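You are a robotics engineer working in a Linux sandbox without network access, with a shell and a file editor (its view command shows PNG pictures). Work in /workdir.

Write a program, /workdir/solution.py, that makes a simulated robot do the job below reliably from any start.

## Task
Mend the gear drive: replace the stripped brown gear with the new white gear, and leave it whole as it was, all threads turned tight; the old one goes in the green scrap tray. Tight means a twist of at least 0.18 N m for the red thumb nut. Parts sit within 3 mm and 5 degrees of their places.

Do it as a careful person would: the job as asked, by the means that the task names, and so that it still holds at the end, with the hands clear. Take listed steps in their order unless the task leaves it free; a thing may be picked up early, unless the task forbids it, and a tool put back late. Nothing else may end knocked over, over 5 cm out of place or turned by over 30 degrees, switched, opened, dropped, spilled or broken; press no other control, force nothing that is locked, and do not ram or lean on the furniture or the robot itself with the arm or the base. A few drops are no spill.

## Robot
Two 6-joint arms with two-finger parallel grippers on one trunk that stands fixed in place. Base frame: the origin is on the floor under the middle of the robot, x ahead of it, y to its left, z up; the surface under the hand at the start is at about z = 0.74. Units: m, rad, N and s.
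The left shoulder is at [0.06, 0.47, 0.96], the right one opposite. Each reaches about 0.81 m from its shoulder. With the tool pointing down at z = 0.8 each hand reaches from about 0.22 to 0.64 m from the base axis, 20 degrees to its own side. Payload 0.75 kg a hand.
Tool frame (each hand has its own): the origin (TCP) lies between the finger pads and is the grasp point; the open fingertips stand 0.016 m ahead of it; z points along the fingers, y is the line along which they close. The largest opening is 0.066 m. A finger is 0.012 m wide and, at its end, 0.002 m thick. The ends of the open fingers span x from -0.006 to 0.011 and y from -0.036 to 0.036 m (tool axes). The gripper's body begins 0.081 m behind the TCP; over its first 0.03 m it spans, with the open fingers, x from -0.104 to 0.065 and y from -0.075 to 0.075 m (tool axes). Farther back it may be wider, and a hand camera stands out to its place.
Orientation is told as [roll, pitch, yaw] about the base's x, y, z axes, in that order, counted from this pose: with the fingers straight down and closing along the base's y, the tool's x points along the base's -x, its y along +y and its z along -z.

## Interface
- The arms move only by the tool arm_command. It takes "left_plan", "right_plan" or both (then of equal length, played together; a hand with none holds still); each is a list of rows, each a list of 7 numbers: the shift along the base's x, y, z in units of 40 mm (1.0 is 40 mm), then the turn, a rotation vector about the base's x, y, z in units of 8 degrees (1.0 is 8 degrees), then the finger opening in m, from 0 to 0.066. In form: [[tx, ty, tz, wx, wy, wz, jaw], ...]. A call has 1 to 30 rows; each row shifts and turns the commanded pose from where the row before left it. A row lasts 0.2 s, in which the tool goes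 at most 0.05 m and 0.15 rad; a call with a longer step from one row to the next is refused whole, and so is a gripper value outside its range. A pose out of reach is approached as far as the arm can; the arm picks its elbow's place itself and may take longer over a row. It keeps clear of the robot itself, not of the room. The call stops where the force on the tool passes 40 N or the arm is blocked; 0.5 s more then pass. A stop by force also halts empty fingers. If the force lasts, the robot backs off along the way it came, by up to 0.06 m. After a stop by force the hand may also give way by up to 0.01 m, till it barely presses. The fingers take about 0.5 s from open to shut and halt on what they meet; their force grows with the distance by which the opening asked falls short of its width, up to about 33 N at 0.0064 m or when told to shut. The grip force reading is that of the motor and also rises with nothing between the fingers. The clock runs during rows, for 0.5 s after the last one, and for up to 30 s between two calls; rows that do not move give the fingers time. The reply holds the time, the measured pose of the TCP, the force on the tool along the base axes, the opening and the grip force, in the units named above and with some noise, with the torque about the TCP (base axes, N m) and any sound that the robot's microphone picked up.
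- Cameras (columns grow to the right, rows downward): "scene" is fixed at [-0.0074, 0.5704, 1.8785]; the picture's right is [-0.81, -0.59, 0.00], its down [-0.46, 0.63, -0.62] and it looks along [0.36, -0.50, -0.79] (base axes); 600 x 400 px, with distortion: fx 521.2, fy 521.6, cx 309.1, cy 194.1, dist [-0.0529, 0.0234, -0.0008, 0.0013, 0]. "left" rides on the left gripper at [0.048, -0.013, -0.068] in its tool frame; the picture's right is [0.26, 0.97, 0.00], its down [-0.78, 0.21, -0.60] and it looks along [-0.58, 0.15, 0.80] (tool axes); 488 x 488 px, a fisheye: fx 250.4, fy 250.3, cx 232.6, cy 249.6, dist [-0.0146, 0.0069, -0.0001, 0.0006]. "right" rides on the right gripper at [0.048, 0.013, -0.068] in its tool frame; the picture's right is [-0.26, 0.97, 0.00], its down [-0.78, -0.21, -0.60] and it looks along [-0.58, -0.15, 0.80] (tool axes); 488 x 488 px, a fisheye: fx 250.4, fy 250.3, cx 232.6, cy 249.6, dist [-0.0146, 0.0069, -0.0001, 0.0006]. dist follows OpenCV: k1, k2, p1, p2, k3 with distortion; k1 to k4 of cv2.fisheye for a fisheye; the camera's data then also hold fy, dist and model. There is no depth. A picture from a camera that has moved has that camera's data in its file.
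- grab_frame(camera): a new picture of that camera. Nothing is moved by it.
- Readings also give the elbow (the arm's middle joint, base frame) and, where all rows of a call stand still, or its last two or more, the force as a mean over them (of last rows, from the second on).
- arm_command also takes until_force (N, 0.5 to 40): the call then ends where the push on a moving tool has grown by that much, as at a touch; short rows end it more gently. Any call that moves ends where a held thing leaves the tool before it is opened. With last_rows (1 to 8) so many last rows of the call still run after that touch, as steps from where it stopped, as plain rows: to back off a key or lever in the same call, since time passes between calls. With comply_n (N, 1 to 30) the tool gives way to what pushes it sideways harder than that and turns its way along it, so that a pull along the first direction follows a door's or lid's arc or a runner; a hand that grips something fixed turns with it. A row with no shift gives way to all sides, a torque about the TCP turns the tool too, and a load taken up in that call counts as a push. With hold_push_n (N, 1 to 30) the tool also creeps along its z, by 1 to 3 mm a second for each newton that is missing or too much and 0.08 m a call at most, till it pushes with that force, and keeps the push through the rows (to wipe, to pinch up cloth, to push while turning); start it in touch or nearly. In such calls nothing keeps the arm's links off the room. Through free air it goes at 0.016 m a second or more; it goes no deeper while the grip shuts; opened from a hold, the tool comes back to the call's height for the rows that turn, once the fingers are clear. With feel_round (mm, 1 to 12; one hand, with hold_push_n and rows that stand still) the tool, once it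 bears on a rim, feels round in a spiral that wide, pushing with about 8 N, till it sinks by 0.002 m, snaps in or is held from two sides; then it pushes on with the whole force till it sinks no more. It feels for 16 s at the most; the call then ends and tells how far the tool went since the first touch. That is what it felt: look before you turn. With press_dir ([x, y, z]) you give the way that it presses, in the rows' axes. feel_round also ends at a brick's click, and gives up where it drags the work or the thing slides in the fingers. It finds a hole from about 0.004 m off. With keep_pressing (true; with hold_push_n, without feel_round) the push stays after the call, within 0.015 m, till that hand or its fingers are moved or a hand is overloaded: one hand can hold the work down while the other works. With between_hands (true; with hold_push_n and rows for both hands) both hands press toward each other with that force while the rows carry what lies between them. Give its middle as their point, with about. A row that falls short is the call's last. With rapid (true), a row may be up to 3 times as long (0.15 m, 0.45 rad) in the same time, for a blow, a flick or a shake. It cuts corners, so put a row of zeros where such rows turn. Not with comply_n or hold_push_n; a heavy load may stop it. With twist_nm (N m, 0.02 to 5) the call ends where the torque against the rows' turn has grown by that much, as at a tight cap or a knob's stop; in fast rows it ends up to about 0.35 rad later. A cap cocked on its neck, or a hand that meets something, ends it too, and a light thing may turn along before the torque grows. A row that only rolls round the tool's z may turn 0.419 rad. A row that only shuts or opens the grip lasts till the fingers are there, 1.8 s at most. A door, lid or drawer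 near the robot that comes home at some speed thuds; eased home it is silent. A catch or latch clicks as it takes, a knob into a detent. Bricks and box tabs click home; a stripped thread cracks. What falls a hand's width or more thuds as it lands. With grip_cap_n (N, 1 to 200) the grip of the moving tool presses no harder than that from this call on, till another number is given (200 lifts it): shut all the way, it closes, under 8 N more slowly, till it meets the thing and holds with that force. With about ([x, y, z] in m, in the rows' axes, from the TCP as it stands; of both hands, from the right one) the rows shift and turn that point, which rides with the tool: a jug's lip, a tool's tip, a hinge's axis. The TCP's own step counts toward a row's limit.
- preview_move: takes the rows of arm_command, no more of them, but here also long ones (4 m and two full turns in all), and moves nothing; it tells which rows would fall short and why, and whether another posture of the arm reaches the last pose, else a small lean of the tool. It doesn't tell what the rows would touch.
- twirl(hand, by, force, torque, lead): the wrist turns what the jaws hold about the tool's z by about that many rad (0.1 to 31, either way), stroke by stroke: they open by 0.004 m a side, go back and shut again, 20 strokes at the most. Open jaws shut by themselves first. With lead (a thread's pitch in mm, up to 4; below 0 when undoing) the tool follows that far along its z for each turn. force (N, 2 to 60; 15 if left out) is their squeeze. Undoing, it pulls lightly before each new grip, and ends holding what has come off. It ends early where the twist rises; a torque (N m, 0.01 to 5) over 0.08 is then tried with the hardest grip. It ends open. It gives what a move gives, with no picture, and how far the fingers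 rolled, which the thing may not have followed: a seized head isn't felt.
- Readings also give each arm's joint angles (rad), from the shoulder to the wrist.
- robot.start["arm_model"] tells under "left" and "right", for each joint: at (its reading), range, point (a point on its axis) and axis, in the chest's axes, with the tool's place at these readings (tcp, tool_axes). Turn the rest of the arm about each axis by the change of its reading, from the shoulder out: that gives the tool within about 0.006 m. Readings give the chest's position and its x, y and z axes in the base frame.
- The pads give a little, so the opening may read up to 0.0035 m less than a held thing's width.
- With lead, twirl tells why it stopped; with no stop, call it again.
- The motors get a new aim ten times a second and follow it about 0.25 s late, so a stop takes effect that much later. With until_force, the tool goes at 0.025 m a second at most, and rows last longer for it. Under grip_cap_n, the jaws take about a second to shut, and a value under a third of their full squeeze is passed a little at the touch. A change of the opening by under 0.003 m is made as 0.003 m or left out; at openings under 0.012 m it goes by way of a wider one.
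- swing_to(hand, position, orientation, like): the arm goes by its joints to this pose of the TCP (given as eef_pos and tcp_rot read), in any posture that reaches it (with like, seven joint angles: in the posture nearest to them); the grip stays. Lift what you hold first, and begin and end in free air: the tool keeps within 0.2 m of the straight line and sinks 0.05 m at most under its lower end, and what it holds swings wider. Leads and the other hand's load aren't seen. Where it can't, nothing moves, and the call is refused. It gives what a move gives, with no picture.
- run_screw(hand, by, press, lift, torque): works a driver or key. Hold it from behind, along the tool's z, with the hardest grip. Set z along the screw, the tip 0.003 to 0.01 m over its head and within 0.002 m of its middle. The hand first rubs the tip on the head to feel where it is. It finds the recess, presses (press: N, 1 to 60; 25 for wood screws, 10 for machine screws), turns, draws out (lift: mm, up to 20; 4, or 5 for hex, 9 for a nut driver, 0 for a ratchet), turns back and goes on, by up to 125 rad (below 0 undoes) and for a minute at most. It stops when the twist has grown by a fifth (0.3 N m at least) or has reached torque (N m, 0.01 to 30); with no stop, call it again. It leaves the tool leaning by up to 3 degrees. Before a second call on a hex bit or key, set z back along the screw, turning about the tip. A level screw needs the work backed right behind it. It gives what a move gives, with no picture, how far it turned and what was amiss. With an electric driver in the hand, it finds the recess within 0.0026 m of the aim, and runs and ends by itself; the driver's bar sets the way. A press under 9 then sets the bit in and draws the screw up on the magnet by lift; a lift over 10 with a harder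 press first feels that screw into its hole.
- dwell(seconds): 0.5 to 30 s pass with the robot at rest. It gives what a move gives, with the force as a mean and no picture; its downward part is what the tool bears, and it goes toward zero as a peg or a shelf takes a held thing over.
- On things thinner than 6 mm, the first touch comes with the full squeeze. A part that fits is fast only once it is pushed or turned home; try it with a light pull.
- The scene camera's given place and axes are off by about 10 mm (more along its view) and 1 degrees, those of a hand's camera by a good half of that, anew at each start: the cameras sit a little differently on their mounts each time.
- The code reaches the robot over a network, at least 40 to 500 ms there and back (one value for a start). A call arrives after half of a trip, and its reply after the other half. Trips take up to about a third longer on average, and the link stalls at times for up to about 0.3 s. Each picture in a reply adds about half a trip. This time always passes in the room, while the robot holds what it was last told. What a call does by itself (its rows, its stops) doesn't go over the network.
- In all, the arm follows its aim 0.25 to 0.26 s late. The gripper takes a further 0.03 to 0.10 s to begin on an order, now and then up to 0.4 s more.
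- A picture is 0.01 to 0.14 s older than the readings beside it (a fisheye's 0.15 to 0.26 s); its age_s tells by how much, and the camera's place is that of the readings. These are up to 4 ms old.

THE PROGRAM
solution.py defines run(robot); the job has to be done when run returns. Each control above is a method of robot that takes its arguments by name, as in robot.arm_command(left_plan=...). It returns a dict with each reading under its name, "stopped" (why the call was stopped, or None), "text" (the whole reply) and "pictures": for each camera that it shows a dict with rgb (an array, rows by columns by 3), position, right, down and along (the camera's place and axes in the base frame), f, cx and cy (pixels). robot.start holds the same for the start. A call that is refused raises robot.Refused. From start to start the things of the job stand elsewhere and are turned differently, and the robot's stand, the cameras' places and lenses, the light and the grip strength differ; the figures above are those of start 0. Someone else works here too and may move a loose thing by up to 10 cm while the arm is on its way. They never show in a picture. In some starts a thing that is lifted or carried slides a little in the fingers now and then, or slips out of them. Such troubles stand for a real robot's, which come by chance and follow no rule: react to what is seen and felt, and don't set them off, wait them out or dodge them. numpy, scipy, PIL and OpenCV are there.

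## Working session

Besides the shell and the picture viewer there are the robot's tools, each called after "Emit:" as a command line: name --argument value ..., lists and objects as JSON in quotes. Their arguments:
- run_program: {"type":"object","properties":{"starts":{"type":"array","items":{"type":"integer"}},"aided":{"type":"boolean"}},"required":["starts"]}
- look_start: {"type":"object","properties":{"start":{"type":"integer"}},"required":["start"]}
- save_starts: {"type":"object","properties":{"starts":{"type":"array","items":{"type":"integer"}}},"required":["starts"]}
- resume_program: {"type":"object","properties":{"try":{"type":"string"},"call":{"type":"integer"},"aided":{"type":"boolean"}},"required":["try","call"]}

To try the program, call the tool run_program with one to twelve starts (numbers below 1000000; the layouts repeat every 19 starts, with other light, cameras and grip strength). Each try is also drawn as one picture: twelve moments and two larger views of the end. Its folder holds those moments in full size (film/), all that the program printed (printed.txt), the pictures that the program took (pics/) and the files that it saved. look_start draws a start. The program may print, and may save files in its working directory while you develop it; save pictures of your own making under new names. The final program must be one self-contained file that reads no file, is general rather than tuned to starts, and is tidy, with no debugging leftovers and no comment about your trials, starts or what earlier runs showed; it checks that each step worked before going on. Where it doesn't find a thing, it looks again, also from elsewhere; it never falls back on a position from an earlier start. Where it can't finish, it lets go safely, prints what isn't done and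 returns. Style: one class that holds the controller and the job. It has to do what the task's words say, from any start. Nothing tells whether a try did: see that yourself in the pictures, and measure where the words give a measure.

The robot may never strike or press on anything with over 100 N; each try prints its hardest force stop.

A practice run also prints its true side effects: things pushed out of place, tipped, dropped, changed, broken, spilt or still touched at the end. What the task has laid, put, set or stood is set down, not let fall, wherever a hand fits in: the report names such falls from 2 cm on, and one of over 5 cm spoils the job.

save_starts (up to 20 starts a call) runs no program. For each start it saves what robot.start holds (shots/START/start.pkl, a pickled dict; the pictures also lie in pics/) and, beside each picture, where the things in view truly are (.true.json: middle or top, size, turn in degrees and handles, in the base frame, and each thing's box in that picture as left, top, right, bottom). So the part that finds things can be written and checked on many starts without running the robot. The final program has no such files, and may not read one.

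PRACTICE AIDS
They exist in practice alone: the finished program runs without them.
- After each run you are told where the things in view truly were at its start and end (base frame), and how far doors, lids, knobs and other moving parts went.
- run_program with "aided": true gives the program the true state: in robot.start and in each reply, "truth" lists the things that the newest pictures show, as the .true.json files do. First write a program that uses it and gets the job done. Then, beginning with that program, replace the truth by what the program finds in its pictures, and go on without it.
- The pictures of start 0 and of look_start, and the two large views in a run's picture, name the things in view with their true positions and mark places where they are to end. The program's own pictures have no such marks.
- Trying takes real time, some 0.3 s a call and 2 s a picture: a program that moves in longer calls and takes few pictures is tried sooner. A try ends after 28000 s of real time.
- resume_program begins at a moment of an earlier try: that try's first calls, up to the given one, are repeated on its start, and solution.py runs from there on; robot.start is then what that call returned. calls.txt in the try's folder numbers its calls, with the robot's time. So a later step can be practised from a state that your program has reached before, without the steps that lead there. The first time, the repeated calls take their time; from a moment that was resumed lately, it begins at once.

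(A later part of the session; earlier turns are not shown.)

```bash
cd /workdir && ls && wc -l core.py && sed -n 1,420p core.py
```

```text
an2.py
an3.py
an4.py
b.sh
core.py
core0.py
core_v1.py
dev.py
dev0.py
drv.pkl
drv.py
ed.py
err.py
exp1.py
exp10.py
exp2.py
exp3.py
exp4.py
exp5.py
exp6.py
exp7.py
exp8.py
exp9.py
fing.pkl
fing.py
fing2.py
fing3.py
fs.py
full.py
kin.py
lay.py
ld.py
lib0.py
marks.sh
off.py
pics
plot.py
r.sh
res.py
res_.py
runs
sheet.py
shots
solution.py
start0
t1.py
t10.py
t11.py
t12.py
t13.py
t14.py
t2.py
t3.py
t4.py
t5.py
t6.py
t7.py
t8.py
t9.py
v
vis0.py
1550 core.py
"""Mends the gear drive: swaps the stripped brown gear for the new white one.

The hand cameras are matched to edge models of the drive and its parts. That places the parts and also
calibrates the arms. Each part is then taken where it belongs by one look, pick, put and check loop.
"""
from collections import namedtuple
from itertools import chain, product

import cv2
import numpy as np
from scipy import ndimage
from scipy.spatial import ConvexHull
from scipy.spatial.transform import Rotation

# ---------------------------------------------------------------- poses


def length(vector):
    return float(np.linalg.norm(vector))


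def turn(vector):
    return cv2.Rodrigues(np.asarray(vector, float))[0]


def turn_vector(matrix):
    return Rotation.from_matrix(matrix).as_rotvec()


def frame(position=(0, 0, 0), rotation=np.eye(3)):
    pose = np.eye(4)
    pose[:3, :3], pose[:3, 3] = rotation, position
    return pose


def upright(x, y, z, yaw=0.0):
    return frame((x, y, z), turn((0, 0, yaw)))


def inverse(pose):
    return frame(-pose[:3, :3].T @ pose[:3, 3], pose[:3, :3].T)


def apply(pose, points):
    return np.asarray(points) @ pose[:3, :3].T + pose[:3, 3]


def raised(pose, height):
    return frame(pose[:3, 3] + [0, 0, height], pose[:3, :3])


def tilt_of(pose):
    return np.arccos(np.clip(pose[2, 2], -1, 1))


def nudge(twist):
    return frame(twist[:3], turn(twist[3:]))


def twist_of(pose):
    return np.r_[pose[:3, 3], turn_vector(pose[:3, :3])]


def difference(goal, pose):
    """Shift and turn, in the outer frame's axes, that take pose to goal."""
    return np.r_[goal[:3, 3] - pose[:3, 3], turn_vector(goal[:3, :3] @ pose[:3, :3].T)]


def moved(pose, step):
    return frame(pose[:3, 3] + step[:3], turn(step[3:]) @ pose[:3, :3])


def pointing(yaw, lean=0.0):
    """The tool's axes when it faces along yaw and its fingers lean forward by that much."""
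    return turn((0, 0, yaw)) @ turn((0, -lean, 0)) @ np.diag([-1.0, 1.0, -1.0])


def doubt_of(pose, spread, pivot=None):
    """The covariance of a pose's own twist, from its spread in the outer frame's axes about a pivot."""
    carry = np.eye(6)
    if pivot is not None:
        carry[:3, 3:] = np.cross(np.eye(3), pose[:3, 3] - pivot).T
    root = np.kron(np.eye(2), pose[:3, :3].T) @ carry * spread
    return root @ root.T


# ---------------------------------------------------------------- shapes
Solid = namedtuple("Solid", "corners planes cloud")
Pinch = namedtuple("Pinch", "point axis width depth")


def solid(corners, spacing=0.0025):
    """A convex body: its corners, its bounding planes and points spread over its skin."""
    corners = np.array(corners, float)
    hull, skin = ConvexHull(corners), []
    for a, b, c in corners[hull.simplices]:
        count = int(max(length(b - a), length(c - a), length(c - b)) / spacing) + 2
        shares = np.mgrid[0:1:count * 1j, 0:1:count * 1j].reshape(2, -1).T
        skin.append(a + shares[shares.sum(1) < 1.0001] @ [b - a, c - a])
    skin = np.vstack(skin)
    sparse = np.unique(np.rint(skin / spacing), axis=0, return_index=True)[1]
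    return Solid(corners, np.unique(hull.equations.round(6), axis=0), np.vstack([corners, skin[sparse]]))


def box(x0, x1, y0, y1, z0, z1, spacing=0.0025):
    return solid(list(product((x0, x1), (y0, y1), (z0, z1))), spacing)


def drum(radius, z0, z1, x=0.0, y=0.0):
    return solid(np.vstack([circle(radius, z, 24, x, y)[:, :3] for z in (z0, z1)]))


def line(start, end, count):
    """Edge samples: rows of a point, the edge's direction there and half the height of its teeth."""
    start, along = np.array(start, float), np.subtract(end, start)
    share = (np.arange(count)[:, None] + 0.5) / count
    return np.c_[start + share * along, np.tile(along / length(along), (count, 1)), np.zeros(count)]


def rectangle(x0, x1, y0, y1, z, across, along):
    corners = [(x0, y0, z), (x1, y0, z), (x1, y1, z), (x0, y1, z)]
    return np.vstack([line(corners[i], corners[(i + 1) % 4], along if i % 2 else across) for i in range(4)])


def circle(radius, z, count, x=0.0, y=0.0, teeth=0.0):
    angle = np.arange(count) * 2 * np.pi / count
    cos, sin, zero = np.cos(angle), np.sin(angle), np.zeros(count)
    return np.c_[x + radius * cos, y + radius * sin, z + zero, -sin, cos, zero, teeth + zero]


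def rims(drums):
    """The edges of a stack of drums with a bore through it."""
    return np.vstack([circle(radius, z, int(12 + 1200 * radius), teeth=teeth) for radius, *ends, teeth in drums
                      for z in ends] + [circle(BORE, z, 16) for z in (0, drums[-1][2])])


def behind(body, eye, points, margin):
    """Which points the solid, grown by margin, hides from the eye."""
    normals, offsets = body.planes[:, :3], body.planes[:, 3] - margin
    at_point, at_eye = points @ normals.T + offsets, normals @ eye + offsets
    crossing = at_point / (at_point - at_eye + 1e-12)
    enters = np.where(at_point > 0, np.where(at_eye > 0, 2, crossing), 0).max(1)
    leaves = np.where((at_eye > 0) & (at_point <= 0), crossing, 1).min(1)
    return enters < leaves


def inside(part, points, margin):
    """Whether any of the points, given in the part's frame, lies within margin of it."""
    return any(((points @ body.planes[:, :3].T + body.planes[:, 3]).max(1) < margin).any() for body in SOLIDS[part])


def sample(image, pixels):
    pixels = pixels.astype(np.float32)
    return cv2.remap(image, pixels[..., 0], pixels[..., 1], cv2.INTER_LINEAR, borderMode=cv2.BORDER_REPLICATE)


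def fill_hull(image, pixels):
    cv2.fillConvexPoly(image, cv2.convexHull(np.rint(np.clip(pixels, -2000, 2000) * 8).astype(np.int32)), 1, shift=3)


# ---------------------------------------------------------------- the robot
HANDS = ("left", "right")
JOINTS = [0, 1, 3, 4, 5, 6]
OPEN = 0.066
JAW_ROOM = 0.016
PAD_X = 0.0035
REACH = 0.599
ROLL_LIMIT = 2.9
WRIST_DRAG = 0.14
LEANS = (0, 0.1, -0.1, 0.2, -0.2, 0.35, -0.35, 0.5, -0.5, 0.62, -0.62, 0.75, -0.75)
# A stance to look from: the distance, the roll, and the leans ahead and aside.
SURVEY_STANCES = ((0.13, 0.9, 0, 0), (0.11, 0.5, 0.35, 0.25), (0.11, -0.5, 0.35, -0.25), (0.1, -1.2, 0, 0),
                  (0.1, 0, 0, 0), (0.12, 1.4, 0.2, 0), (0.14, -0.6, 0.2, 0), (0.1, 0.4, 0, -0.2))
JOINT_PLAY = np.array([0.0045, 0.0135, 0.008, 0.003, 0.002, 0.004])
JOINT_SAG = np.array([0.0, -0.022, -0.009, 0.0, 0.0, 0.0])
JOINT_DOUBT = np.array([0.025, 0.012, 0.015, 0.06, 0.035, 0.06])
MOUNT_DOUBT = np.array([0.005, 0.004, 0.006, 0.007, 0.007, 0.007])
VIEW_NOISE = np.diag(np.array([0.0003] * 3 + [0.002] * 3) ** 2)
FINGER_EDGES = np.vstack([line((-0.0013, -0.0001, 0.015), (0.0095, 0.0, 0.0152), 7)[1:-1],
                          line((-0.0247, 0.0063, -0.05), (-0.0013, -0.0001, 0.015), 24)[:-1],
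                          line((0.0086, 0.0024, 0.0141), (0.0155, 0.0169, -0.02), 18)])
FINGER = solid([(0.0097, 0, 0.0152), (-0.0013, 0, 0.015), (0.0097, 0.002, 0.0152), (-0.0247, 0.0063, -0.05),
                (0.0155, 0.018, -0.02), (0.02, 0.03, -0.04), (0.029, 0.006, -0.045), (0.029, 0.04, -0.045),
                (-0.03, 0.04, -0.07), (-0.03, 0.01, -0.08), (0.02, 0.04, -0.08)], 0.004)
GRIPPER_BODY = box(-0.11, 0.075, -0.08, 0.08, -0.13, -0.076, 0.008)
CAMERA_BODY = box(-0.025, 0.025, -0.025, 0.025, -0.03, 0.004, 0.006)

# ---------------------------------------------------------------- the things
TABLE_Z = 0.74
BASE_HEIGHT = 0.03
SHAFT_Y = 0.0187
BORE = 0.0033
TEETH = 0.0014
PITCH = 0.001
THREAD_TURNS = 6
MOST_MOVES = 24
TIGHT = 0.18
TRAY_FLOOR = 0.004
WORK_MIDDLE = np.array([0.42, 0.0])
CELL = 0.0025
MAP_CORNER, MAP_SHAPE = np.array([0.1, -0.6]), (320, 480)
CLUTTER_HEIGHT = 0.06
CRUISE_HEIGHT = 0.03
NAMES = {"nut": "red thumb nut", "bridge": "blue bridge", "black": "black gear", "brown": "brown gear",
         "white": "white gear", "tray": "green scrap tray"}
SEATS = {"nut": (0, -SHAFT_Y, 0.0437), "bridge": (0, 0, 0), "black": (0, -SHAFT_Y, 0),
         "brown": (0, SHAFT_Y, 0), "white": (0, SHAFT_Y, 0)}
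CLUSTER = [(0.008, 0, 0.002, 0), (0.025, 0.002, 0.0092, TEETH), (0.01, 0.0092, 0.0336, TEETH)]
DRUMS = {"nut": [(0.009, 0, 0.004, 0), (0.0126, 0.004, 0.0163, 0)], "brown": CLUSTER, "white": CLUSTER,
         "black": [(0.01, 0, 0.012, 0), (0.0275, 0.012, 0.022, TEETH), (0.01, 0.022, 0.035, 0)]}
SOLIDS = {
    "base": [box(-0.035, 0.0483, -0.0648, 0.0648, -0.03, 0), box(-0.0195, 0.0192, -0.0845, 0.0845, -0.03, -0.0267),
             box(0.0483, 0.103, 0.006, 0.031, -0.028, -0.003), drum(0.0075, 0, 0.01, 0.0325, SHAFT_Y),
             drum(0.003, 0, 0.045, y=SHAFT_Y), drum(0.003, 0, 0.055, y=-SHAFT_Y)],
    "bridge": [box(-0.0149, 0.0149, -0.064, 0.064, 0.0367, 0.0437)]
    + [box(-0.0149, 0.0149, s * 0.0525, s * 0.064, 0, 0.0437) for s in (1, -1)],
    "tray": [box(-0.0455, 0.0455, -0.0505, 0.0505, 0, TRAY_FLOOR)]
    + [box(s * 0.0445, s * 0.0475, -0.049, 0.049, 0, 0.024) for s in (1, -1)]
    + [box(-0.044, 0.044, s * 0.0495, s * 0.0525, 0, 0.024) for s in (1, -1)],
    **{part: [drum(*size[:3]) for size in drums] for part, drums in DRUMS.items()},
}
CLOUDS = {name: np.vstack([body.cloud for body in bodies]) for name, bodies in SOLIDS.items()}
MIDDLES = {name: (cloud.min(0) + cloud.max(0)) / 2 for name, cloud in CLOUDS.items()}
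RADII = {name: np.linalg.norm(cloud - MIDDLES[name], axis=1).max() for name, cloud in CLOUDS.items()}
EDGES = {
    "base": np.vstack([rectangle(-0.035, 0.0483, -0.0648, 0.0648, 0, 18, 28)] + [
        line(a, b, n) for s in (1, -1) for a, b, n in (
            ((-0.0195, s * 0.065, -0.0267), (-0.0195, s * 0.0845, -0.0267), 4),
            ((0.0192, s * 0.065, -0.0267), (0.0192, s * 0.0845, -0.0267), 4),
            ((-0.0195, s * 0.0845, -0.0267), (0.0192, s * 0.0845, -0.0267), 7))]),
    "bridge": np.vstack([rectangle(-0.0149, 0.0149, -0.064, 0.064, 0.0437, 7, 28)]
                        + [circle(0.0035, z, 10, y=y) for y in (SHAFT_Y, -SHAFT_Y) for z in (0.0367, 0.0437)]
                        + [line((x, -0.0525, 0.0367), (x, 0.0525, 0.0367), 20) for x in (-0.0149, 0.0149)]
                        + [line((x, s * y, 0), (x, s * y, z), 6) for x in (-0.0149, 0.0149) for s in (1, -1)
                           for y, z in ((0.064, 0.0437), (0.0525, 0.0367))]
                        + [rectangle(-0.0149, 0.0149, s * 0.0525, s * 0.064, 0, 5, 2) for s in (1, -1)]),
    "tray": np.vstack([line((s * 0.0475, -0.044, z), (s * 0.0475, 0.044, z), 16) for s in (1, -1) for z in (0, 0.024)]
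                      + [line((-0.039, s * 0.0525, z), (0.039, s * 0.0525, z), 16) for s in (1, -1)
                         for z in (0, 0.024)]),
    **{part: rims(drums) for part, drums in DRUMS.items()},
}
# Where the pads take a part: a point of it, the line of closing (None: any across its axis), the width
# there and how far ahead of the TCP the point lies. Only a part's first pinch is exact enough to fit it.
CLUSTER_PINCHES = [Pinch((0, 0, 0.02), None, 0.0185, 0.01), Pinch((0, 0, 0.028), None, 0.0185, 0.01),
                   Pinch((0, 0, 0.0056), None, 0.0485, 0.011)]
PINCHES = {"nut": [Pinch((0, 0, 0.0095), None, 0.0245, 0.01)], "brown": CLUSTER_PINCHES, "white": CLUSTER_PINCHES,
           "black": [Pinch((0, 0, 0.031), None, 0.0195, 0.01), Pinch((0, 0, 0.004), None, 0.0195, 0.01),
                     Pinch((0, 0, 0.017), None, 0.0535, 0.01)],
           "bridge": [Pinch((0, 0, 0.04), 0, 0.0295, 0.004)]
           + [Pinch((0, y, 0.02), 1, 0.0115, 0.006) for y in (0.0583, -0.0583)]}
# How far a pose may be off: metres along, and radians about, the axes of the base or (in hand) of the tool.
RESTING = np.array([0.003, 0.003, 0.0002, 0.003, 0.003, 0.05])
ON_SHAFT = np.array([0.0002, 0.0002, 0.003, 0.003, 0.003, 0.005])
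ANYHOW = np.array([0.0015] * 3 + [0.06] * 3)
IN_HAND = np.array([0.0003, 0.0003, 0.003, 0.005, 0.06, 0.005])

STEPS = (("nut", "table"), ("bridge", "table"), ("black", "table"), ("brown", "tray"),
         ("white", "seat"), ("black", "seat"), ("bridge", "seat"), ("nut", "seat"), ("brown", "tray"))
PLACES = {"tray": "in the scrap tray", "seat": "fitted in its place"}


def opening_for(pinch):
    return min(OPEN, pinch.width + JAW_ROOM)


class Mishap(Exception):
    """Something went wrong that a new attempt may put right."""


class Unfinished(Exception):
    """A step of the job could not be done."""


class GearMender:
    def __init__(self, robot):
        self.robot = robot
        self.reply = robot.start
        self.arm = {hand: self.arm_model(hand) for hand in HANDS}
        self.jaw = {hand: OPEN for hand in HANDS}
        self.lag = {hand: np.zeros(6) for hand in HANDS}
        self.told_mount = {hand: inverse(self.read_pose(hand)) @ self.told_camera(robot.start["pictures"][hand])
                           for hand in HANDS}
        # Unknowns: for each hand six joint offsets and six mount errors, then the drive's x, y, z and yaw.
        self.prior = np.r_[np.zeros(26), TABLE_Z + BASE_HEIGHT, 0.0]
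        self.prior_weight = np.diag(np.r_[JOINT_DOUBT, MOUNT_DOUBT, JOINT_DOUBT, MOUNT_DOUBT,
                                          0.04, 0.04, 0.002, 0.2] ** -2.0)
        self.state = self.prior.copy()
        self.covariance = np.linalg.inv(self.prior_weight)
        self.sightings = []
        self.calibrated = set()
        self.resting = set()
        self.hand = None
        self.held = self.grip = self.pinch = None
        self.seated = {"nut", "bridge", "black", "brown"}
        self.nut_rise = 0.0
        self.nut_twist = 0.0
        self.loose = {}
        self.last_seen = {}
        self.bare = np.zeros(MAP_SHAPE, bool)
        self.covered = np.zeros(MAP_SHAPE, bool)

    # ------------------------------------------------------------ kinematics
    def arm_model(self, hand):
        model, chest = self.reply["arm_model"][hand], np.array(self.reply["chest position"])
        axes, points = np.array(model["axis"])[JOINTS], np.array(model["point"])[JOINTS] + chest
        tool = frame(model["tcp"] + chest, Rotation.from_matrix(np.array(model["tool_axes"]).T).as_matrix())
        return {"at": np.array(model["at"])[JOINTS], "points": points, "range": np.array(model["range"])[JOINTS],
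                "axes": axes / np.linalg.norm(axes, axis=1)[:, None], "tool": tool,
                "shoulder": points[1], "wrist": apply(inverse(tool), points[4])}

    def forward(self, hand, joints):
        """The tool's pose at these joint angles, and its Jacobian."""
        arm, pose, axes, points = self.arm[hand], np.eye(4), [], []
        for axis, point, angle in zip(arm["axes"], arm["points"], joints - arm["at"]):
            axes.append(pose[:3, :3] @ axis)
            points.append(apply(pose, point))
            rotation = turn(axis * angle)
            pose = pose @ frame(point - rotation @ point, rotation)
        pose = pose @ arm["tool"]
        return pose, np.vstack([np.cross(axes, pose[:3, 3] - points).T, np.transpose(axes)])

    def solve(self, hand, goal, joints):
        """Joint angles near the given ones for this pose, and how far they miss it."""
        for _ in range(20):
            pose, jacobian = self.forward(hand, joints)
            error = difference(goal, pose)
            if np.abs(error).max() < 1e-6:
                break
            step = np.linalg.solve(jacobian.T @ jacobian + 1e-6 * np.eye(6), jacobian.T @ error)
            joints = joints + step * min(1, 0.5 / np.abs(step).max())
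        return joints, np.abs(error).max()

    def stretch(self, hand, pose):
        """How far the wrist is from the shoulder when the tool has this pose."""
        return length(apply(pose, self.arm[hand]["wrist"]) - self.arm[hand]["shoulder"])

    def bearing(self, hand, point):
        away = np.subtract(point[:2], self.arm[hand]["shoulder"][:2])
        return np.arctan2(away[1], away[0])

    def nearest_hand(self, point):
        return min(HANDS, key=lambda hand: length(point[:2] - self.arm[hand]["shoulder"][:2]))

    def posture(self, hand, pose):
        """The joint angles for this pose, elbow up and wrist bent; None where the arm can't take it."""
        if self.stretch(hand, pose) > REACH:
            return None
        arm = self.arm[hand]
        swing = self.bearing(hand, apply(pose, arm["wrist"])) - self.bearing(hand, arm["points"][4])
        joints = np.array([arm["at"][0] + swing * arm["axes"][0, 2], 0.6, 1.3, 0, 1.2, 0])
        seed, jacobian = self.forward(hand, joints)
        relative = seed[:3, :3].T @ pose[:3, :3]
        joints[5] = np.arctan2(relative[1, 0] - relative[0, 1], relative[0, 0] + relative[1, 1]) * (
            jacobian[3:, 5] @ seed[:3, 2])
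        joints, miss = self.solve(hand, pose, joints)
        joints[5] = (joints[5] + np.pi) % (2 * np.pi) - np.pi
        low, high = arm["range"].T
        fine = miss < 1e-4 and joints[4] > 0.4 and abs(joints[3]) < 1.5
        return joints if fine and (joints > low + 0.1).all() and (joints < high - 0.1).all() else None

    def strain(self, hand, pose):
        """A measure of how awkward this pose is for the arm."""
        joints = self.posture(hand, pose)
        if joints is None:
            return np.inf
        return max(0, self.stretch(hand, pose) - 0.565) * 30 + 0.06 * abs(joints[5]) + 0.1 * abs(joints[3])

    def within_reach(self, hand, pose):
        """The pose, leaned away from the shoulder as far as its reach needs."""
        bearing = self.bearing(hand, pose[:3, 3])
        lean = 0.02 * np.array([0, 0, 0, np.sin(bearing), -np.cos(bearing), 0])
        for _ in range(50):
            if self.stretch(hand, pose) < REACH - 0.002:
                break
            pose = moved(pose, lean)
        return pose

    def read_pose(self, hand):
        rotation = Rotation.from_euler("xyz", self.reply[hand + "_tcp_rot"]).as_matrix()
        return frame(self.reply[hand + "_eef_pos"], rotation @ pointing(0))

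    def read_joints(self, hand, pose=None):
        rough = np.array(self.reply[hand + "_joint angles"])[JOINTS]
        return self.solve(hand, self.read_pose(hand) if pose is None else pose, rough)[0]

    def offsets(self, hand):
        return self.state[12 * HANDS.index(hand):][:6]

    def mount(self, hand):
        return moved(self.told_mount[hand], self.state[12 * HANDS.index(hand) + 6:][:6])

    def tool(self, view=None):
        """Where the working hand's tool truly is, or where a view's tool was."""
        hand, joints = (view["hand"], view["joints"]) if view else (self.hand, self.read_joints(self.hand))
        return self.forward(hand, joints + self.offsets(hand))[0]

    # ------------------------------------------------------------ where things are
    def drive(self):
        return upright(*self.state[24:])

    def table(self):
        return self.state[26] - BASE_HEIGHT

    def seat(self, part):
        return raised(self.drive() @ frame(SEATS[part]), self.nut_rise if part == "nut" else 0)

    def things(self):
        """The pose of each thing that is known and not in hand."""
        return {"base": self.drive(), **{part: self.seat(part) for part in sorted(self.seated)}, **self.loose}

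    def forget(self, part):
        if part in self.things():
            self.last_seen[part] = self.things()[part][:3, 3]
        self.seated.discard(part)
        self.loose.pop(part, None)

    @staticmethod
    def cells(points):
        index = np.clip(np.rint((points[..., :2] - MAP_CORNER) / CELL).astype(int), 0, np.subtract(MAP_SHAPE, 1))
        return index[..., 0], index[..., 1]
```

```bash
cd /workdir && sed -n 420,850p core.py
```

```text
        return index[..., 0], index[..., 1]

    def heights(self, without=None):
        """A map of how high the table, the known things and all other clutter stand."""
        clutter = ndimage.binary_opening(self.covered & ~self.bare, np.ones((4, 4)))
        heights = self.table() + CLUTTER_HEIGHT * clutter
        for name, pose in self.things().items():
            if name != without:
                cloud = apply(pose, CLOUDS[name])
                np.maximum.at(heights, self.cells(cloud), cloud[:, 2])
        return ndimage.grey_dilation(heights, size=(3, 3))

    def gripper_cloud(self, hand, opening):
        finger = FINGER.cloud + [0, opening / 2, 0]
        return np.vstack([finger, finger * [1, -1, 1], GRIPPER_BODY.cloud, apply(self.mount(hand), CAMERA_BODY.cloud)])

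    def moving_cloud(self):
        """Points of the gripper and of what it holds, in the tool's frame."""
        if not self.held:
            return self.gripper_cloud(self.hand, self.jaw[self.hand])
        return np.vstack([self.gripper_cloud(self.hand, self.pinch.width), apply(self.grip, CLOUDS[self.held])])

    def clearance(self, heights, pose, cloud):
        points = apply(pose, cloud)
        return (points[:, 2] - heights[self.cells(points)]).min()

    def clear_of(self, pose, margin):
        """The pose, raised till the hand and its load are that far over everything."""
        return raised(pose, max(0, margin - self.clearance(self.heights(), pose, self.moving_cloud())))

    # ------------------------------------------------------------ motion
    def call(self, control, **arguments):
        try:
            self.reply = getattr(self.robot, control)(**arguments)
        except self.robot.Refused as refusal:
            raise Mishap(f"a call was refused ({refusal})") from None
        if self.held and self.reply[self.hand + "_grip_width"] < 0.6 * self.pinch.width:
            part, self.held = self.held, None
            self.last_seen[part] = self.tool()[:3, 3]
            raise Mishap(f"the {NAMES[part]} left the fingers")
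        return self.reply["stopped"]

    def play(self, steps, rest=0, **options):
        plan = [[*(step[:3] / 0.04).tolist(), *(np.degrees(step[3:]) / 8).tolist(), float(self.jaw[self.hand])]
                for step in list(steps) + [np.zeros(6)] * rest]
        return self.call("arm_command", **{self.hand + "_plan": plan}, **options)

    def follow(self, path, rest=2, **options):
        """Takes the tool through these poses, a row for each, with each joint's aim led by its friction play."""
        hand = self.hand
        joints, offsets, lag = self.read_joints(hand), self.offsets(hand), self.lag[hand]
        start, aim, rows = joints, self.forward(hand, joints + JOINT_SAG + lag)[0], []
        for pose in path:
            following, miss = self.solve(hand, pose, joints + offsets)
            if miss > 1e-3:
                raise Mishap(f"the way is out of the {hand} arm's reach")
            change = following - offsets - joints
            lag = lag + np.clip(np.abs(change) / 0.0012, 0, 1) ** 2 * (np.sign(change) * JOINT_PLAY - lag)
            joints, before = joints + change, aim
            aim = self.forward(hand, joints + JOINT_SAG + lag)[0]
            rows.append(difference(aim, before))
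        self.lag[hand] = np.zeros(6)
        for first in range(0, len(rows), 28):
            stopped = self.play(rows[first:first + 28], rest if first + 28 >= len(rows) else 0, **options)
            if stopped:
                return stopped
        reached = self.read_joints(hand)
        self.lag[hand] = np.where((reached - start) * lag > 0.002 * JOINT_PLAY, lag,
                                  np.clip(joints + lag - reached, -JOINT_PLAY, JOINT_PLAY))
        return None

    @staticmethod
    def straight(start, goal, stride):
        way = difference(goal, start)
        count = int(1 + max(length(way[:3]) / stride, length(way[3:]) / 0.08))
        return [moved(start, way * (index + 1) / count) for index in range(count)]

    def move(self, goal, stride=0.02, **options):
        return self.follow(self.straight(self.tool(), goal, stride), **options)

    def settle(self, goal, near, tries=3):
        """Corrects till the tool is that near the goal; twice as much is allowed in height."""
        for _ in range(tries):
            tool = self.tool()
            error = difference(goal, tool)
            error[2] *= abs(error[2]) > 2 * near
            if max(length(error[:3]), length(error[3:]) * 0.05) < near:
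                return
            if self.move(moved(tool, 0.8 * error)):
                raise Mishap("the hand met something")
        if length(difference(goal, self.tool())[:3]) > 0.005:
            raise Mishap("the hand is held off its place")

    def descend(self, goal, heights, **options):
        """Comes down on a pose in stages. The joints keep their direction, so each stage mends the last one's error."""
        for height in heights:
            if self.tool()[2, 3] > goal[2, 3] + height + 0.001:
                if self.move(self.within_reach(self.hand, raised(goal, height)), stride=0.008, **options):
                    return False
        return True

    def travel(self, goal, margin=0.012):
        """Goes to a pose in free air, no higher on the way than it takes to clear everything."""
        hand, start = self.hand, self.tool()
        goal = self.within_reach(hand, goal)
        first, last = self.read_joints(hand) + self.offsets(hand), self.posture(hand, goal)
        if last is None:
            raise Mishap(f"a place is out of the {hand} arm's reach")
        count = int(1 + max(length(goal[:3, 3] - start[:3, 3]) / 0.03, np.abs(last - first).max() / 0.22))
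        way = []
        for share in np.linspace(0, 1, 3 * count + 1):
            pose = self.forward(hand, first + share * (last - first))[0]
            way.append(frame(start[:3, 3] + share * (goal[:3, 3] - start[:3, 3]), pose[:3, :3]))
        heights, cloud = np.maximum(self.heights(), self.table() + CRUISE_HEIGHT), self.moving_cloud()
        lacks = [margin - self.clearance(heights, pose, cloud) for pose in way]
        level = max([pose[2, 3] + lack for pose, lack in zip(way, lacks) if lack > 0], default=0)
        way = [self.within_reach(hand, raised(pose, max(0, level - pose[2, 3]))) for pose in way[::3]]
        path = way[1:]
        if level > start[2, 3]:
            path = self.straight(start, way[0], 0.02) + way
        if level > goal[2, 3]:
            path = path + way[-1:] + self.straight(way[-1], goal, 0.02)
        if self.follow(path, rapid=True):
            raise Mishap("the hand met something")

    def set_jaw(self, opening):
        if opening != self.jaw[self.hand]:
            self.jaw[self.hand] = opening
            self.play([], 1)
        return self.reply[self.hand + "_grip_width"]

    def withdraw(self, hand):
        """Takes a hand to its own side, clear of the work and of the other hand."""
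        if hand not in self.resting:
            self.hand, shoulder = hand, self.arm[hand]["shoulder"]
            self.travel(frame(shoulder * [1, 0.85, 1] + [0.25, 0, 0.02], pointing(0)), margin=0.03)
            self.resting.add(hand)

    def use(self, hand):
        self.withdraw(HANDS[1 - HANDS.index(hand)])
        self.resting.discard(hand)
        self.hand = hand

    # ------------------------------------------------------------ pictures
    @staticmethod
    def told_camera(picture):
        axes = np.c_[picture["right"], picture["down"], picture["along"]]
        return frame(picture["position"], Rotation.from_matrix(axes).as_matrix())

    def view_of(self, hand, picture):
        pose = self.told_camera(picture) @ inverse(self.told_mount[hand])
        return dict(picture, hand=hand, joints=self.read_joints(hand, pose), jaw=self.reply[hand + "_grip_width"],
                    image=cv2.GaussianBlur(picture["rgb"].astype(np.float32), (0, 0), 0.6))

    def look(self):
        view = self.snap()
        if self.hand in self.calibrated:
            self.map_table(view)
        return view

    def snap(self):
        return self.view_of(self.hand, self.robot.grab_frame(camera=self.hand)["pictures"][self.hand])

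    def look_at(self, hand, target, distance, roll=0.0, ahead=0.0, aside=0.0):
        """Points a hand at the target from that far, leaning ahead and aside as seen from its shoulder."""
        self.use(hand)
        self.set_jaw(OPEN)
        bearing = self.bearing(hand, target)
        for extra in sorted(np.arange(-0.5, 0.91, 0.1), key=abs):
            rotation = turn((0, 0, bearing)) @ turn((aside, -ahead - extra, 0)) @ pointing(roll)
            pose = self.clear_of(frame(target - distance * rotation[:, 2], rotation), 0.025)
            if self.strain(hand, pose) < 1:
                self.travel(pose)
                return self.look()
        raise Mishap(f"a place is out of the {hand} hand's sight")

    def camera(self, view):
        return self.tool(view) @ self.mount(view["hand"])

    @staticmethod
    def project(view, points):
        """Pixels of points given in a hand camera's frame."""
        radius = np.hypot(points[..., 0], points[..., 1]) + 1e-12
        angle = np.arctan2(radius, points[..., 2])
        scale = angle * np.polyval([*view["dist"][::-1], 1], angle ** 2) / radius
        return points[..., :2] * scale[..., None] * [view["f"], view["fy"]] + [view["cx"], view["cy"]]

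    def rays(self, view, pixels):
        """Directions, in the base frame, in which these pixels look."""
        flat = (np.asarray(pixels) - [view["cx"], view["cy"]]) / [view["f"], view["fy"]]
        bent = np.linalg.norm(flat, axis=-1, keepdims=True) + 1e-12
        angle = bent / np.polyval([*view["dist"][::-1], 1], bent ** 2)
        return np.concatenate([flat / bent * np.sin(angle), np.cos(angle)], -1) @ self.camera(view)[:3, :3].T

    def on_level(self, view, pixels, height):
        """Where the rays of these pixels come down to that height."""
        eye, rays = self.camera(view)[:3, 3], self.rays(view, pixels)
        return eye + rays * (height - eye[2]) / np.minimum(rays[..., 2:], -0.05)

    def in_camera(self, view):
        """The pose of each known thing in a view's camera frame."""
        to_camera = inverse(self.camera(view))
        poses = {name: to_camera @ pose for name, pose in self.things().items()}
        if self.held:
            poses[self.held] = inverse(self.mount(view["hand"])) @ self.grip
        return poses

    def finger_frames(self, view):
        to_camera = inverse(self.mount(view["hand"]))
        return [to_camera @ frame((0, side * view["jaw"] / 2, 0), np.diag([1, side, 1])) for side in (1, -1)]

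    def visible(self, view, points, things):
        """Which points (camera frame) lie in the picture and behind neither a finger nor a thing."""
        pixels = self.project(view, points)
        height, width = view["image"].shape[:2]
        seen = (pixels > 6).all(1) & (pixels < [width - 7, height - 7]).all(1)
        seen &= np.arctan2(np.hypot(*points[:, :2].T), points[:, 2]) < 1.05
        bodies = [(FINGER, pose, 0.001) for pose in self.finger_frames(view)]
        bodies += [(body, pose, -0.0004) for name, pose in things.items() for body in SOLIDS[name]]
        for body, pose, margin in bodies:
            to_body = inverse(pose)
            seen &= ~behind(body, to_body[:3, 3], apply(to_body, points), margin)
        return seen

    def shadow(self, view, bodies, grow):
        """The pixels that these pairs of a solid and its pose (camera frame) take up."""
        mask = np.zeros(view["image"].shape[:2], np.uint8)
        for body, pose in bodies:
            points = apply(pose, body.cloud)
            points = points[points[:, 2] > 0.35 * np.hypot(points[:, 0], points[:, 1])]
            if len(points) > 2:
                fill_hull(mask, self.project(view, points))
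        return cv2.dilate(mask, np.ones((2 * grow + 1,) * 2, np.uint8)) > 0

    def blind(self, view):
        """The pixels that show the gripper, or nothing."""
        if "blind" not in view:
            rows, columns = np.indices(view["image"].shape[:2])
            across, down = (columns - view["cx"]) / view["f"], (rows - view["cy"]) / view["fy"]
            view["blind"] = (self.shadow(view, [(FINGER, pose) for pose in self.finger_frames(view)], 4)
                             | (np.hypot(across, down) > 1.0) | (down > 0.35))
        return view["blind"]

    def taken(self, view, names):
        """The pixels that these known things take up."""
        poses = self.in_camera(view)
        return self.shadow(view, [(body, poses[name]) for name in names if name in poses for body in SOLIDS[name]], 3)

    def colours(self, view):
        """For the table and each part, which pixels have its colour, judged against the table's own."""
        if "colours" in view:
            return view["colours"]
        red, green, blue = np.log(cv2.GaussianBlur(view["image"], (0, 0), 0.8) + 4).transpose(2, 0, 1)
        tones, seen = np.stack([red - blue, green - (red + blue) / 2, green], -1), ~self.blind(view)
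        warm = seen & (abs(tones[..., 0] - 0.37) < 0.2) & (abs(tones[..., 1] - 0.04) < 0.07) & (green > 4)
        usual = np.median(tones[warm], 0) if warm.sum() > 500 else np.array([0.37, 0.04, 5.1])
        wood = (warm & (abs(tones - usual) < [0.1, 0.05, 0.8]).all(2)).astype(np.float32)
        shrunk = cv2.resize(np.dstack([(tones - usual) * wood[..., None], wood]).astype(np.float32), (61, 61),
                            interpolation=cv2.INTER_AREA)
        local = cv2.resize(cv2.GaussianBlur(shrunk, (0, 0), 4), wood.shape[::-1])
        warmth, tint, light = (tones - usual - local[..., :3] / (local[..., 3:] + 0.02)).transpose(2, 0, 1)
        grey = (warmth < -0.12) & (warmth > -0.5) & (abs(tint) < 0.12)
        masks = {"table": (warmth > -0.12) & (warmth < 0.22) & (abs(tint) < 0.07) & (light > -1.0),
                 "nut": (warmth > 0.3) & (tint < -0.2), "bridge": (warmth < -0.55) & (abs(tint) < 0.2),
                 "tray": (tint > 0.18) & (warmth < -0.05), "brown": (warmth > 0.25) & (abs(tint) < 0.2),
                 "black": (light < -0.45) & (warmth > -0.55) & (warmth < 0.1) & (abs(tint) < 0.15),
                 "white": grey & (light > -0.45)}
        view["colours"], view["warmth"] = {name: mask & seen for name, mask in masks.items()}, warmth
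        return view["colours"]

    def part_mask(self, view, part):
        """The pixels that may show a part. The white gear is told from the steel base by its warmer tone."""
        mask, kernel = self.colours(view)[part], np.ones((3, 3))
        if part == "black":
            mask = mask & ~self.taken(view, ["bridge"])
        if part == "white":
            steel = mask & self.taken(view, ["base"])
            if steel.any():
                mask = mask & ~(steel & (view["warmth"] < np.percentile(view["warmth"][steel], 25) + 0.09))
        mask = cv2.morphologyEx(mask.astype(np.uint8), cv2.MORPH_OPEN, kernel, iterations=1 + (part == "white"))
        mask = cv2.morphologyEx(mask, cv2.MORPH_CLOSE, kernel, iterations=2)
        if part == "white":
            for contour in cv2.findContours(mask, cv2.RETR_EXTERNAL, cv2.CHAIN_APPROX_SIMPLE)[0]:
                if len(contour) > 2 and cv2.contourArea(contour) < 0.05 * mask.size:
                    fill_hull(mask, contour[:, 0])
        return mask

    def map_table(self, view):
        """Notes which cells of the table the view shows bare, and which covered."""
        index = np.moveaxis(np.indices(MAP_SHAPE), 0, -1)
        points = apply(inverse(self.camera(view)), np.dstack([MAP_CORNER + CELL * index, np.full(MAP_SHAPE, self.table())]))
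        pixels = self.project(view, points)
        hidden = self.blind(view) | self.taken(view, SOLIDS)
        hidden[[0, -1]] = hidden[:, [0, -1]] = True
        seen = (sample(hidden.astype(np.uint8), pixels) == 0) & (np.linalg.norm(points, axis=2) < 0.42)
        wood = sample(cv2.erode(self.colours(view)["table"].astype(np.uint8), np.ones((2, 2))), pixels) > 0
        self.bare |= seen & wood
        self.covered = np.where(seen, ~wood, self.covered)

    # ------------------------------------------------------------ fitting edges
    def linearise(self, view, pose, edges):
        """Pixels, normals and roughness of edge samples, and how a twist of the pose moves them along the normals."""
        points = apply(pose, edges[:, :3])
        pixels = self.project(view, points)
        slope = np.stack([self.project(view, points + 1e-5 * axis) - pixels for axis in pose[:3, :3].T], -1) / 1e-5
        tangent = np.einsum("nij,nj->ni", slope, edges[:, 3:6])
        scale = np.linalg.norm(tangent, axis=1) + 1e-9
        normal = tangent[:, ::-1] * [-1, 1] / scale[:, None]
        push = np.einsum("ni,nij->nj", normal, slope)
        return pixels, normal, scale * edges[:, 6], np.c_[push, np.cross(edges[:, :3], push)]

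    @staticmethod
    def edge_peaks(image, pixels, normal, rough, reach):
        """Offsets along the normals, and the strength of the edge that peaks at each (0 for none)."""
        offsets = np.arange(-reach - 0.5, reach + 0.51, 0.5)
        grid = pixels[:, None] + offsets[None, :, None] * normal[:, None]
        across = (normal * np.maximum(0.5, 0.7 * rough)[:, None])[:, None]
        along = (normal[:, ::-1] * [1, -1] * np.maximum(1.2, 1.1 * rough)[:, None])[:, None]
        step = sum(sample(image, grid + side * along + across) - sample(image, grid + side * along - across)
                   for side in (-1, -0.5, 0, 0.5, 1)) / 5
        slope = np.linalg.norm(step, axis=2)
        before, here, after = slope[:, :-2], slope[:, 1:-1], slope[:, 2:]
        peak = (here >= before) & (here > after)
        shift = 0.25 * (before - after) / np.minimum(before - 2 * here + after, -1e-6)
        return offsets[1:-1] + peak * shift, peak * here ** 2 / (here ** 2 + (8 + rough[:, None]) ** 2)

    def likely_twists(self, view, pose, doubt, edges, count):
        """The few of many random twists of a pose that bring most edge samples near edges of the picture."""
        pixels, normal, rough, slope = self.linearise(view, pose, edges)
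        spread = np.sqrt(np.einsum("ni,ij,nj->n", slope, doubt, slope).mean())
        reach = min(40, int(3 * spread) + 3)
        offsets, strength = self.edge_peaks(view["image"], pixels, normal, rough, reach)
        grid = np.arange(-reach, reach + 0.1, 0.5)
        nearness = np.exp(-0.5 * ((grid[:, None] - offsets[:, None]) / max(1.0, spread / 4)) ** 2)
        field = (strength[:, None] * nearness).max(2)
        random = np.random.default_rng(0).multivariate_normal(np.zeros(6), 1.5 * doubt, 3000)
        cells = np.clip(np.rint(2 * (random @ slope.T + reach)).astype(int), 0, len(grid) - 1)
        merit = field[np.arange(len(edges)), cells].sum(1)
        return [np.zeros(6), *random[np.argsort(-merit)[:count - 1]]], spread / 2

    def fit(self, view, pose, doubt, edges, twists, spread):
        """Fits edge samples to the picture, near a pose (camera frame) with this covariance, from each twist.

        Gives the best twist, the share of samples that lie on an edge, and the fit's normal equations."""
        image, weight = view["image"], np.linalg.inv(doubt)
        best = None
        for twist in twists:
            for width in np.geomspace(np.clip(spread, 1.2, 8), 0.8, 7):
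                pixels, normal, rough, slope = self.linearise(view, pose @ nudge(twist), edges)
                widths = np.hypot(width, 0.35 * rough)
                offsets, strength = self.edge_peaks(image, pixels, normal, rough, int(2.5 * widths.max()) + 1)
                match = strength * np.exp(-0.5 * (offsets / widths[:, None]) ** 2)
                pick = np.arange(len(edges)), match.argmax(1)
                trust = strength[pick] / (1 + (offsets[pick] / widths) ** 2) ** 2 / np.maximum(widths, 1.0) ** 2
                matrix, vector = slope.T @ (trust[:, None] * slope), slope.T @ (trust * offsets[pick])
                step = np.linalg.solve(matrix + weight, vector - weight @ twist)
                twist, vector = twist + step, vector - matrix @ step
            merit = match[pick].sum() - 0.25 * twist @ weight @ twist
            if best is None or merit > best[0]:
                best = merit, twist, match[pick].mean(), matrix, vector
        return best[1:]

    @staticmethod
    def outline(part, pose):
        """A part's edge samples, with the flanks of its drums as a camera at the pose's origin sees them."""
        eye, edges = inverse(pose)[:2, 3], [EDGES[part]]
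        for radius, low, high, teeth in DRUMS.get(part, ()):
            radius += 0.7 * teeth
            if length(eye) > 1.5 * radius:
                for angle in np.arctan2(eye[1], eye[0]) + np.array([1, -1]) * np.arccos(radius / length(eye)):
                    x, y = radius * np.cos(angle), radius * np.sin(angle)
                    edges.append(line((x, y, low), (x, y, high), int(1 + (high - low) / 0.003)))
        return np.vstack(edges)

    def fit_shown(self, view, pose, doubt, edges_at, starts):
        """Fits the edge samples that show at a pose, then those that show where that leads.

        Gives the pose, the share and the normal equations, or None where too little shows."""
        twist = np.zeros(6)
        for first in (True, False):
            edges = edges_at(pose @ nudge(twist))
            if len(edges) < 15:
                return None
            begin = self.likely_twists(view, pose, doubt, edges, starts) if first else ([twist], 1.5)
            twist, *quality = self.fit(view, pose, doubt, edges, *begin)
        self.note(self.what, view, pose @ nudge(twist), edges, quality[0], pose)
        return pose @ nudge(twist), *quality

    def fit_part(self, view, part, pose, doubt, starts=6):
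        """Fits a part from a pose in the camera's frame. Gives its pose there, the share and the information."""
        things, self.what = self.in_camera(view), part

        def edges_at(place):
            edges = self.outline(part, place)
            return edges[self.visible(view, apply(place, edges[:, :3]), {**things, part: place})]

        found, share, matrix, _ = self.fit_shown(view, pose, doubt, edges_at, starts) or (pose, 0, np.zeros((6, 6)), 0)
        return found, share, np.linalg.solve(np.eye(6) + matrix @ VIEW_NOISE, matrix)

    def note(self, *a):
        pass

    # ------------------------------------------------------------ calibration
    def calibrate_mount(self, view):
        """Finds the camera's place on its gripper from the outlines of the open fingers."""
        finger = FINGER_EDGES + [0, view["jaw"] / 2, 0, 0, 0, 0, 0]
        edges = np.vstack([finger, finger * [1, -1, 1, -1, 1, -1, 1]])
        to_camera = inverse(self.told_mount[view["hand"]])
        shade = np.log(cv2.GaussianBlur(view["image"].mean(2), (0, 0), 1.5) + 10)
        normal, shift = self.linearise(view, to_camera, edges)[1], np.zeros(3)
        for step, count in ((0.002, 8), (0.0005, 4)):
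            shifts = shift + step * np.stack(np.meshgrid(*[np.arange(-count, count + 1)] * 3), -1).reshape(-1, 3)
            pixels = self.project(view, apply(to_camera, edges[None, :, :3] + shifts[:, None]))
            contrast = sample(shade, pixels - 3 * normal) - sample(shade, pixels + 3 * normal)
            shift = shifts[np.clip(contrast, -0.8, 0.8).mean(1).argmax()]
        doubt = np.diag(np.array([0.002] * 3 + [0.008] * 3) ** 2)
        self.what = "fingers"
        pose, share, matrix, vector = self.fit_shown(view, to_camera @ frame(shift), doubt, lambda _: edges, 1)
        if share > 0.6:
            self.add_sighting(view, "fingers", pose, matrix, vector)
        return share > 0.6

    def predict(self, hand, joints, what):
        """The pose of the drive or the fingers in the camera, and its slope by the unknowns."""
        first, slope = 12 * HANDS.index(hand), np.zeros((6, len(self.state)))
        tool, jacobian = self.forward(hand, joints + self.offsets(hand))
        camera = tool @ self.mount(hand)
        thing = self.drive() if what == "drive" else tool

        def carried(motion, origin):
            spin = motion[3:].T
```

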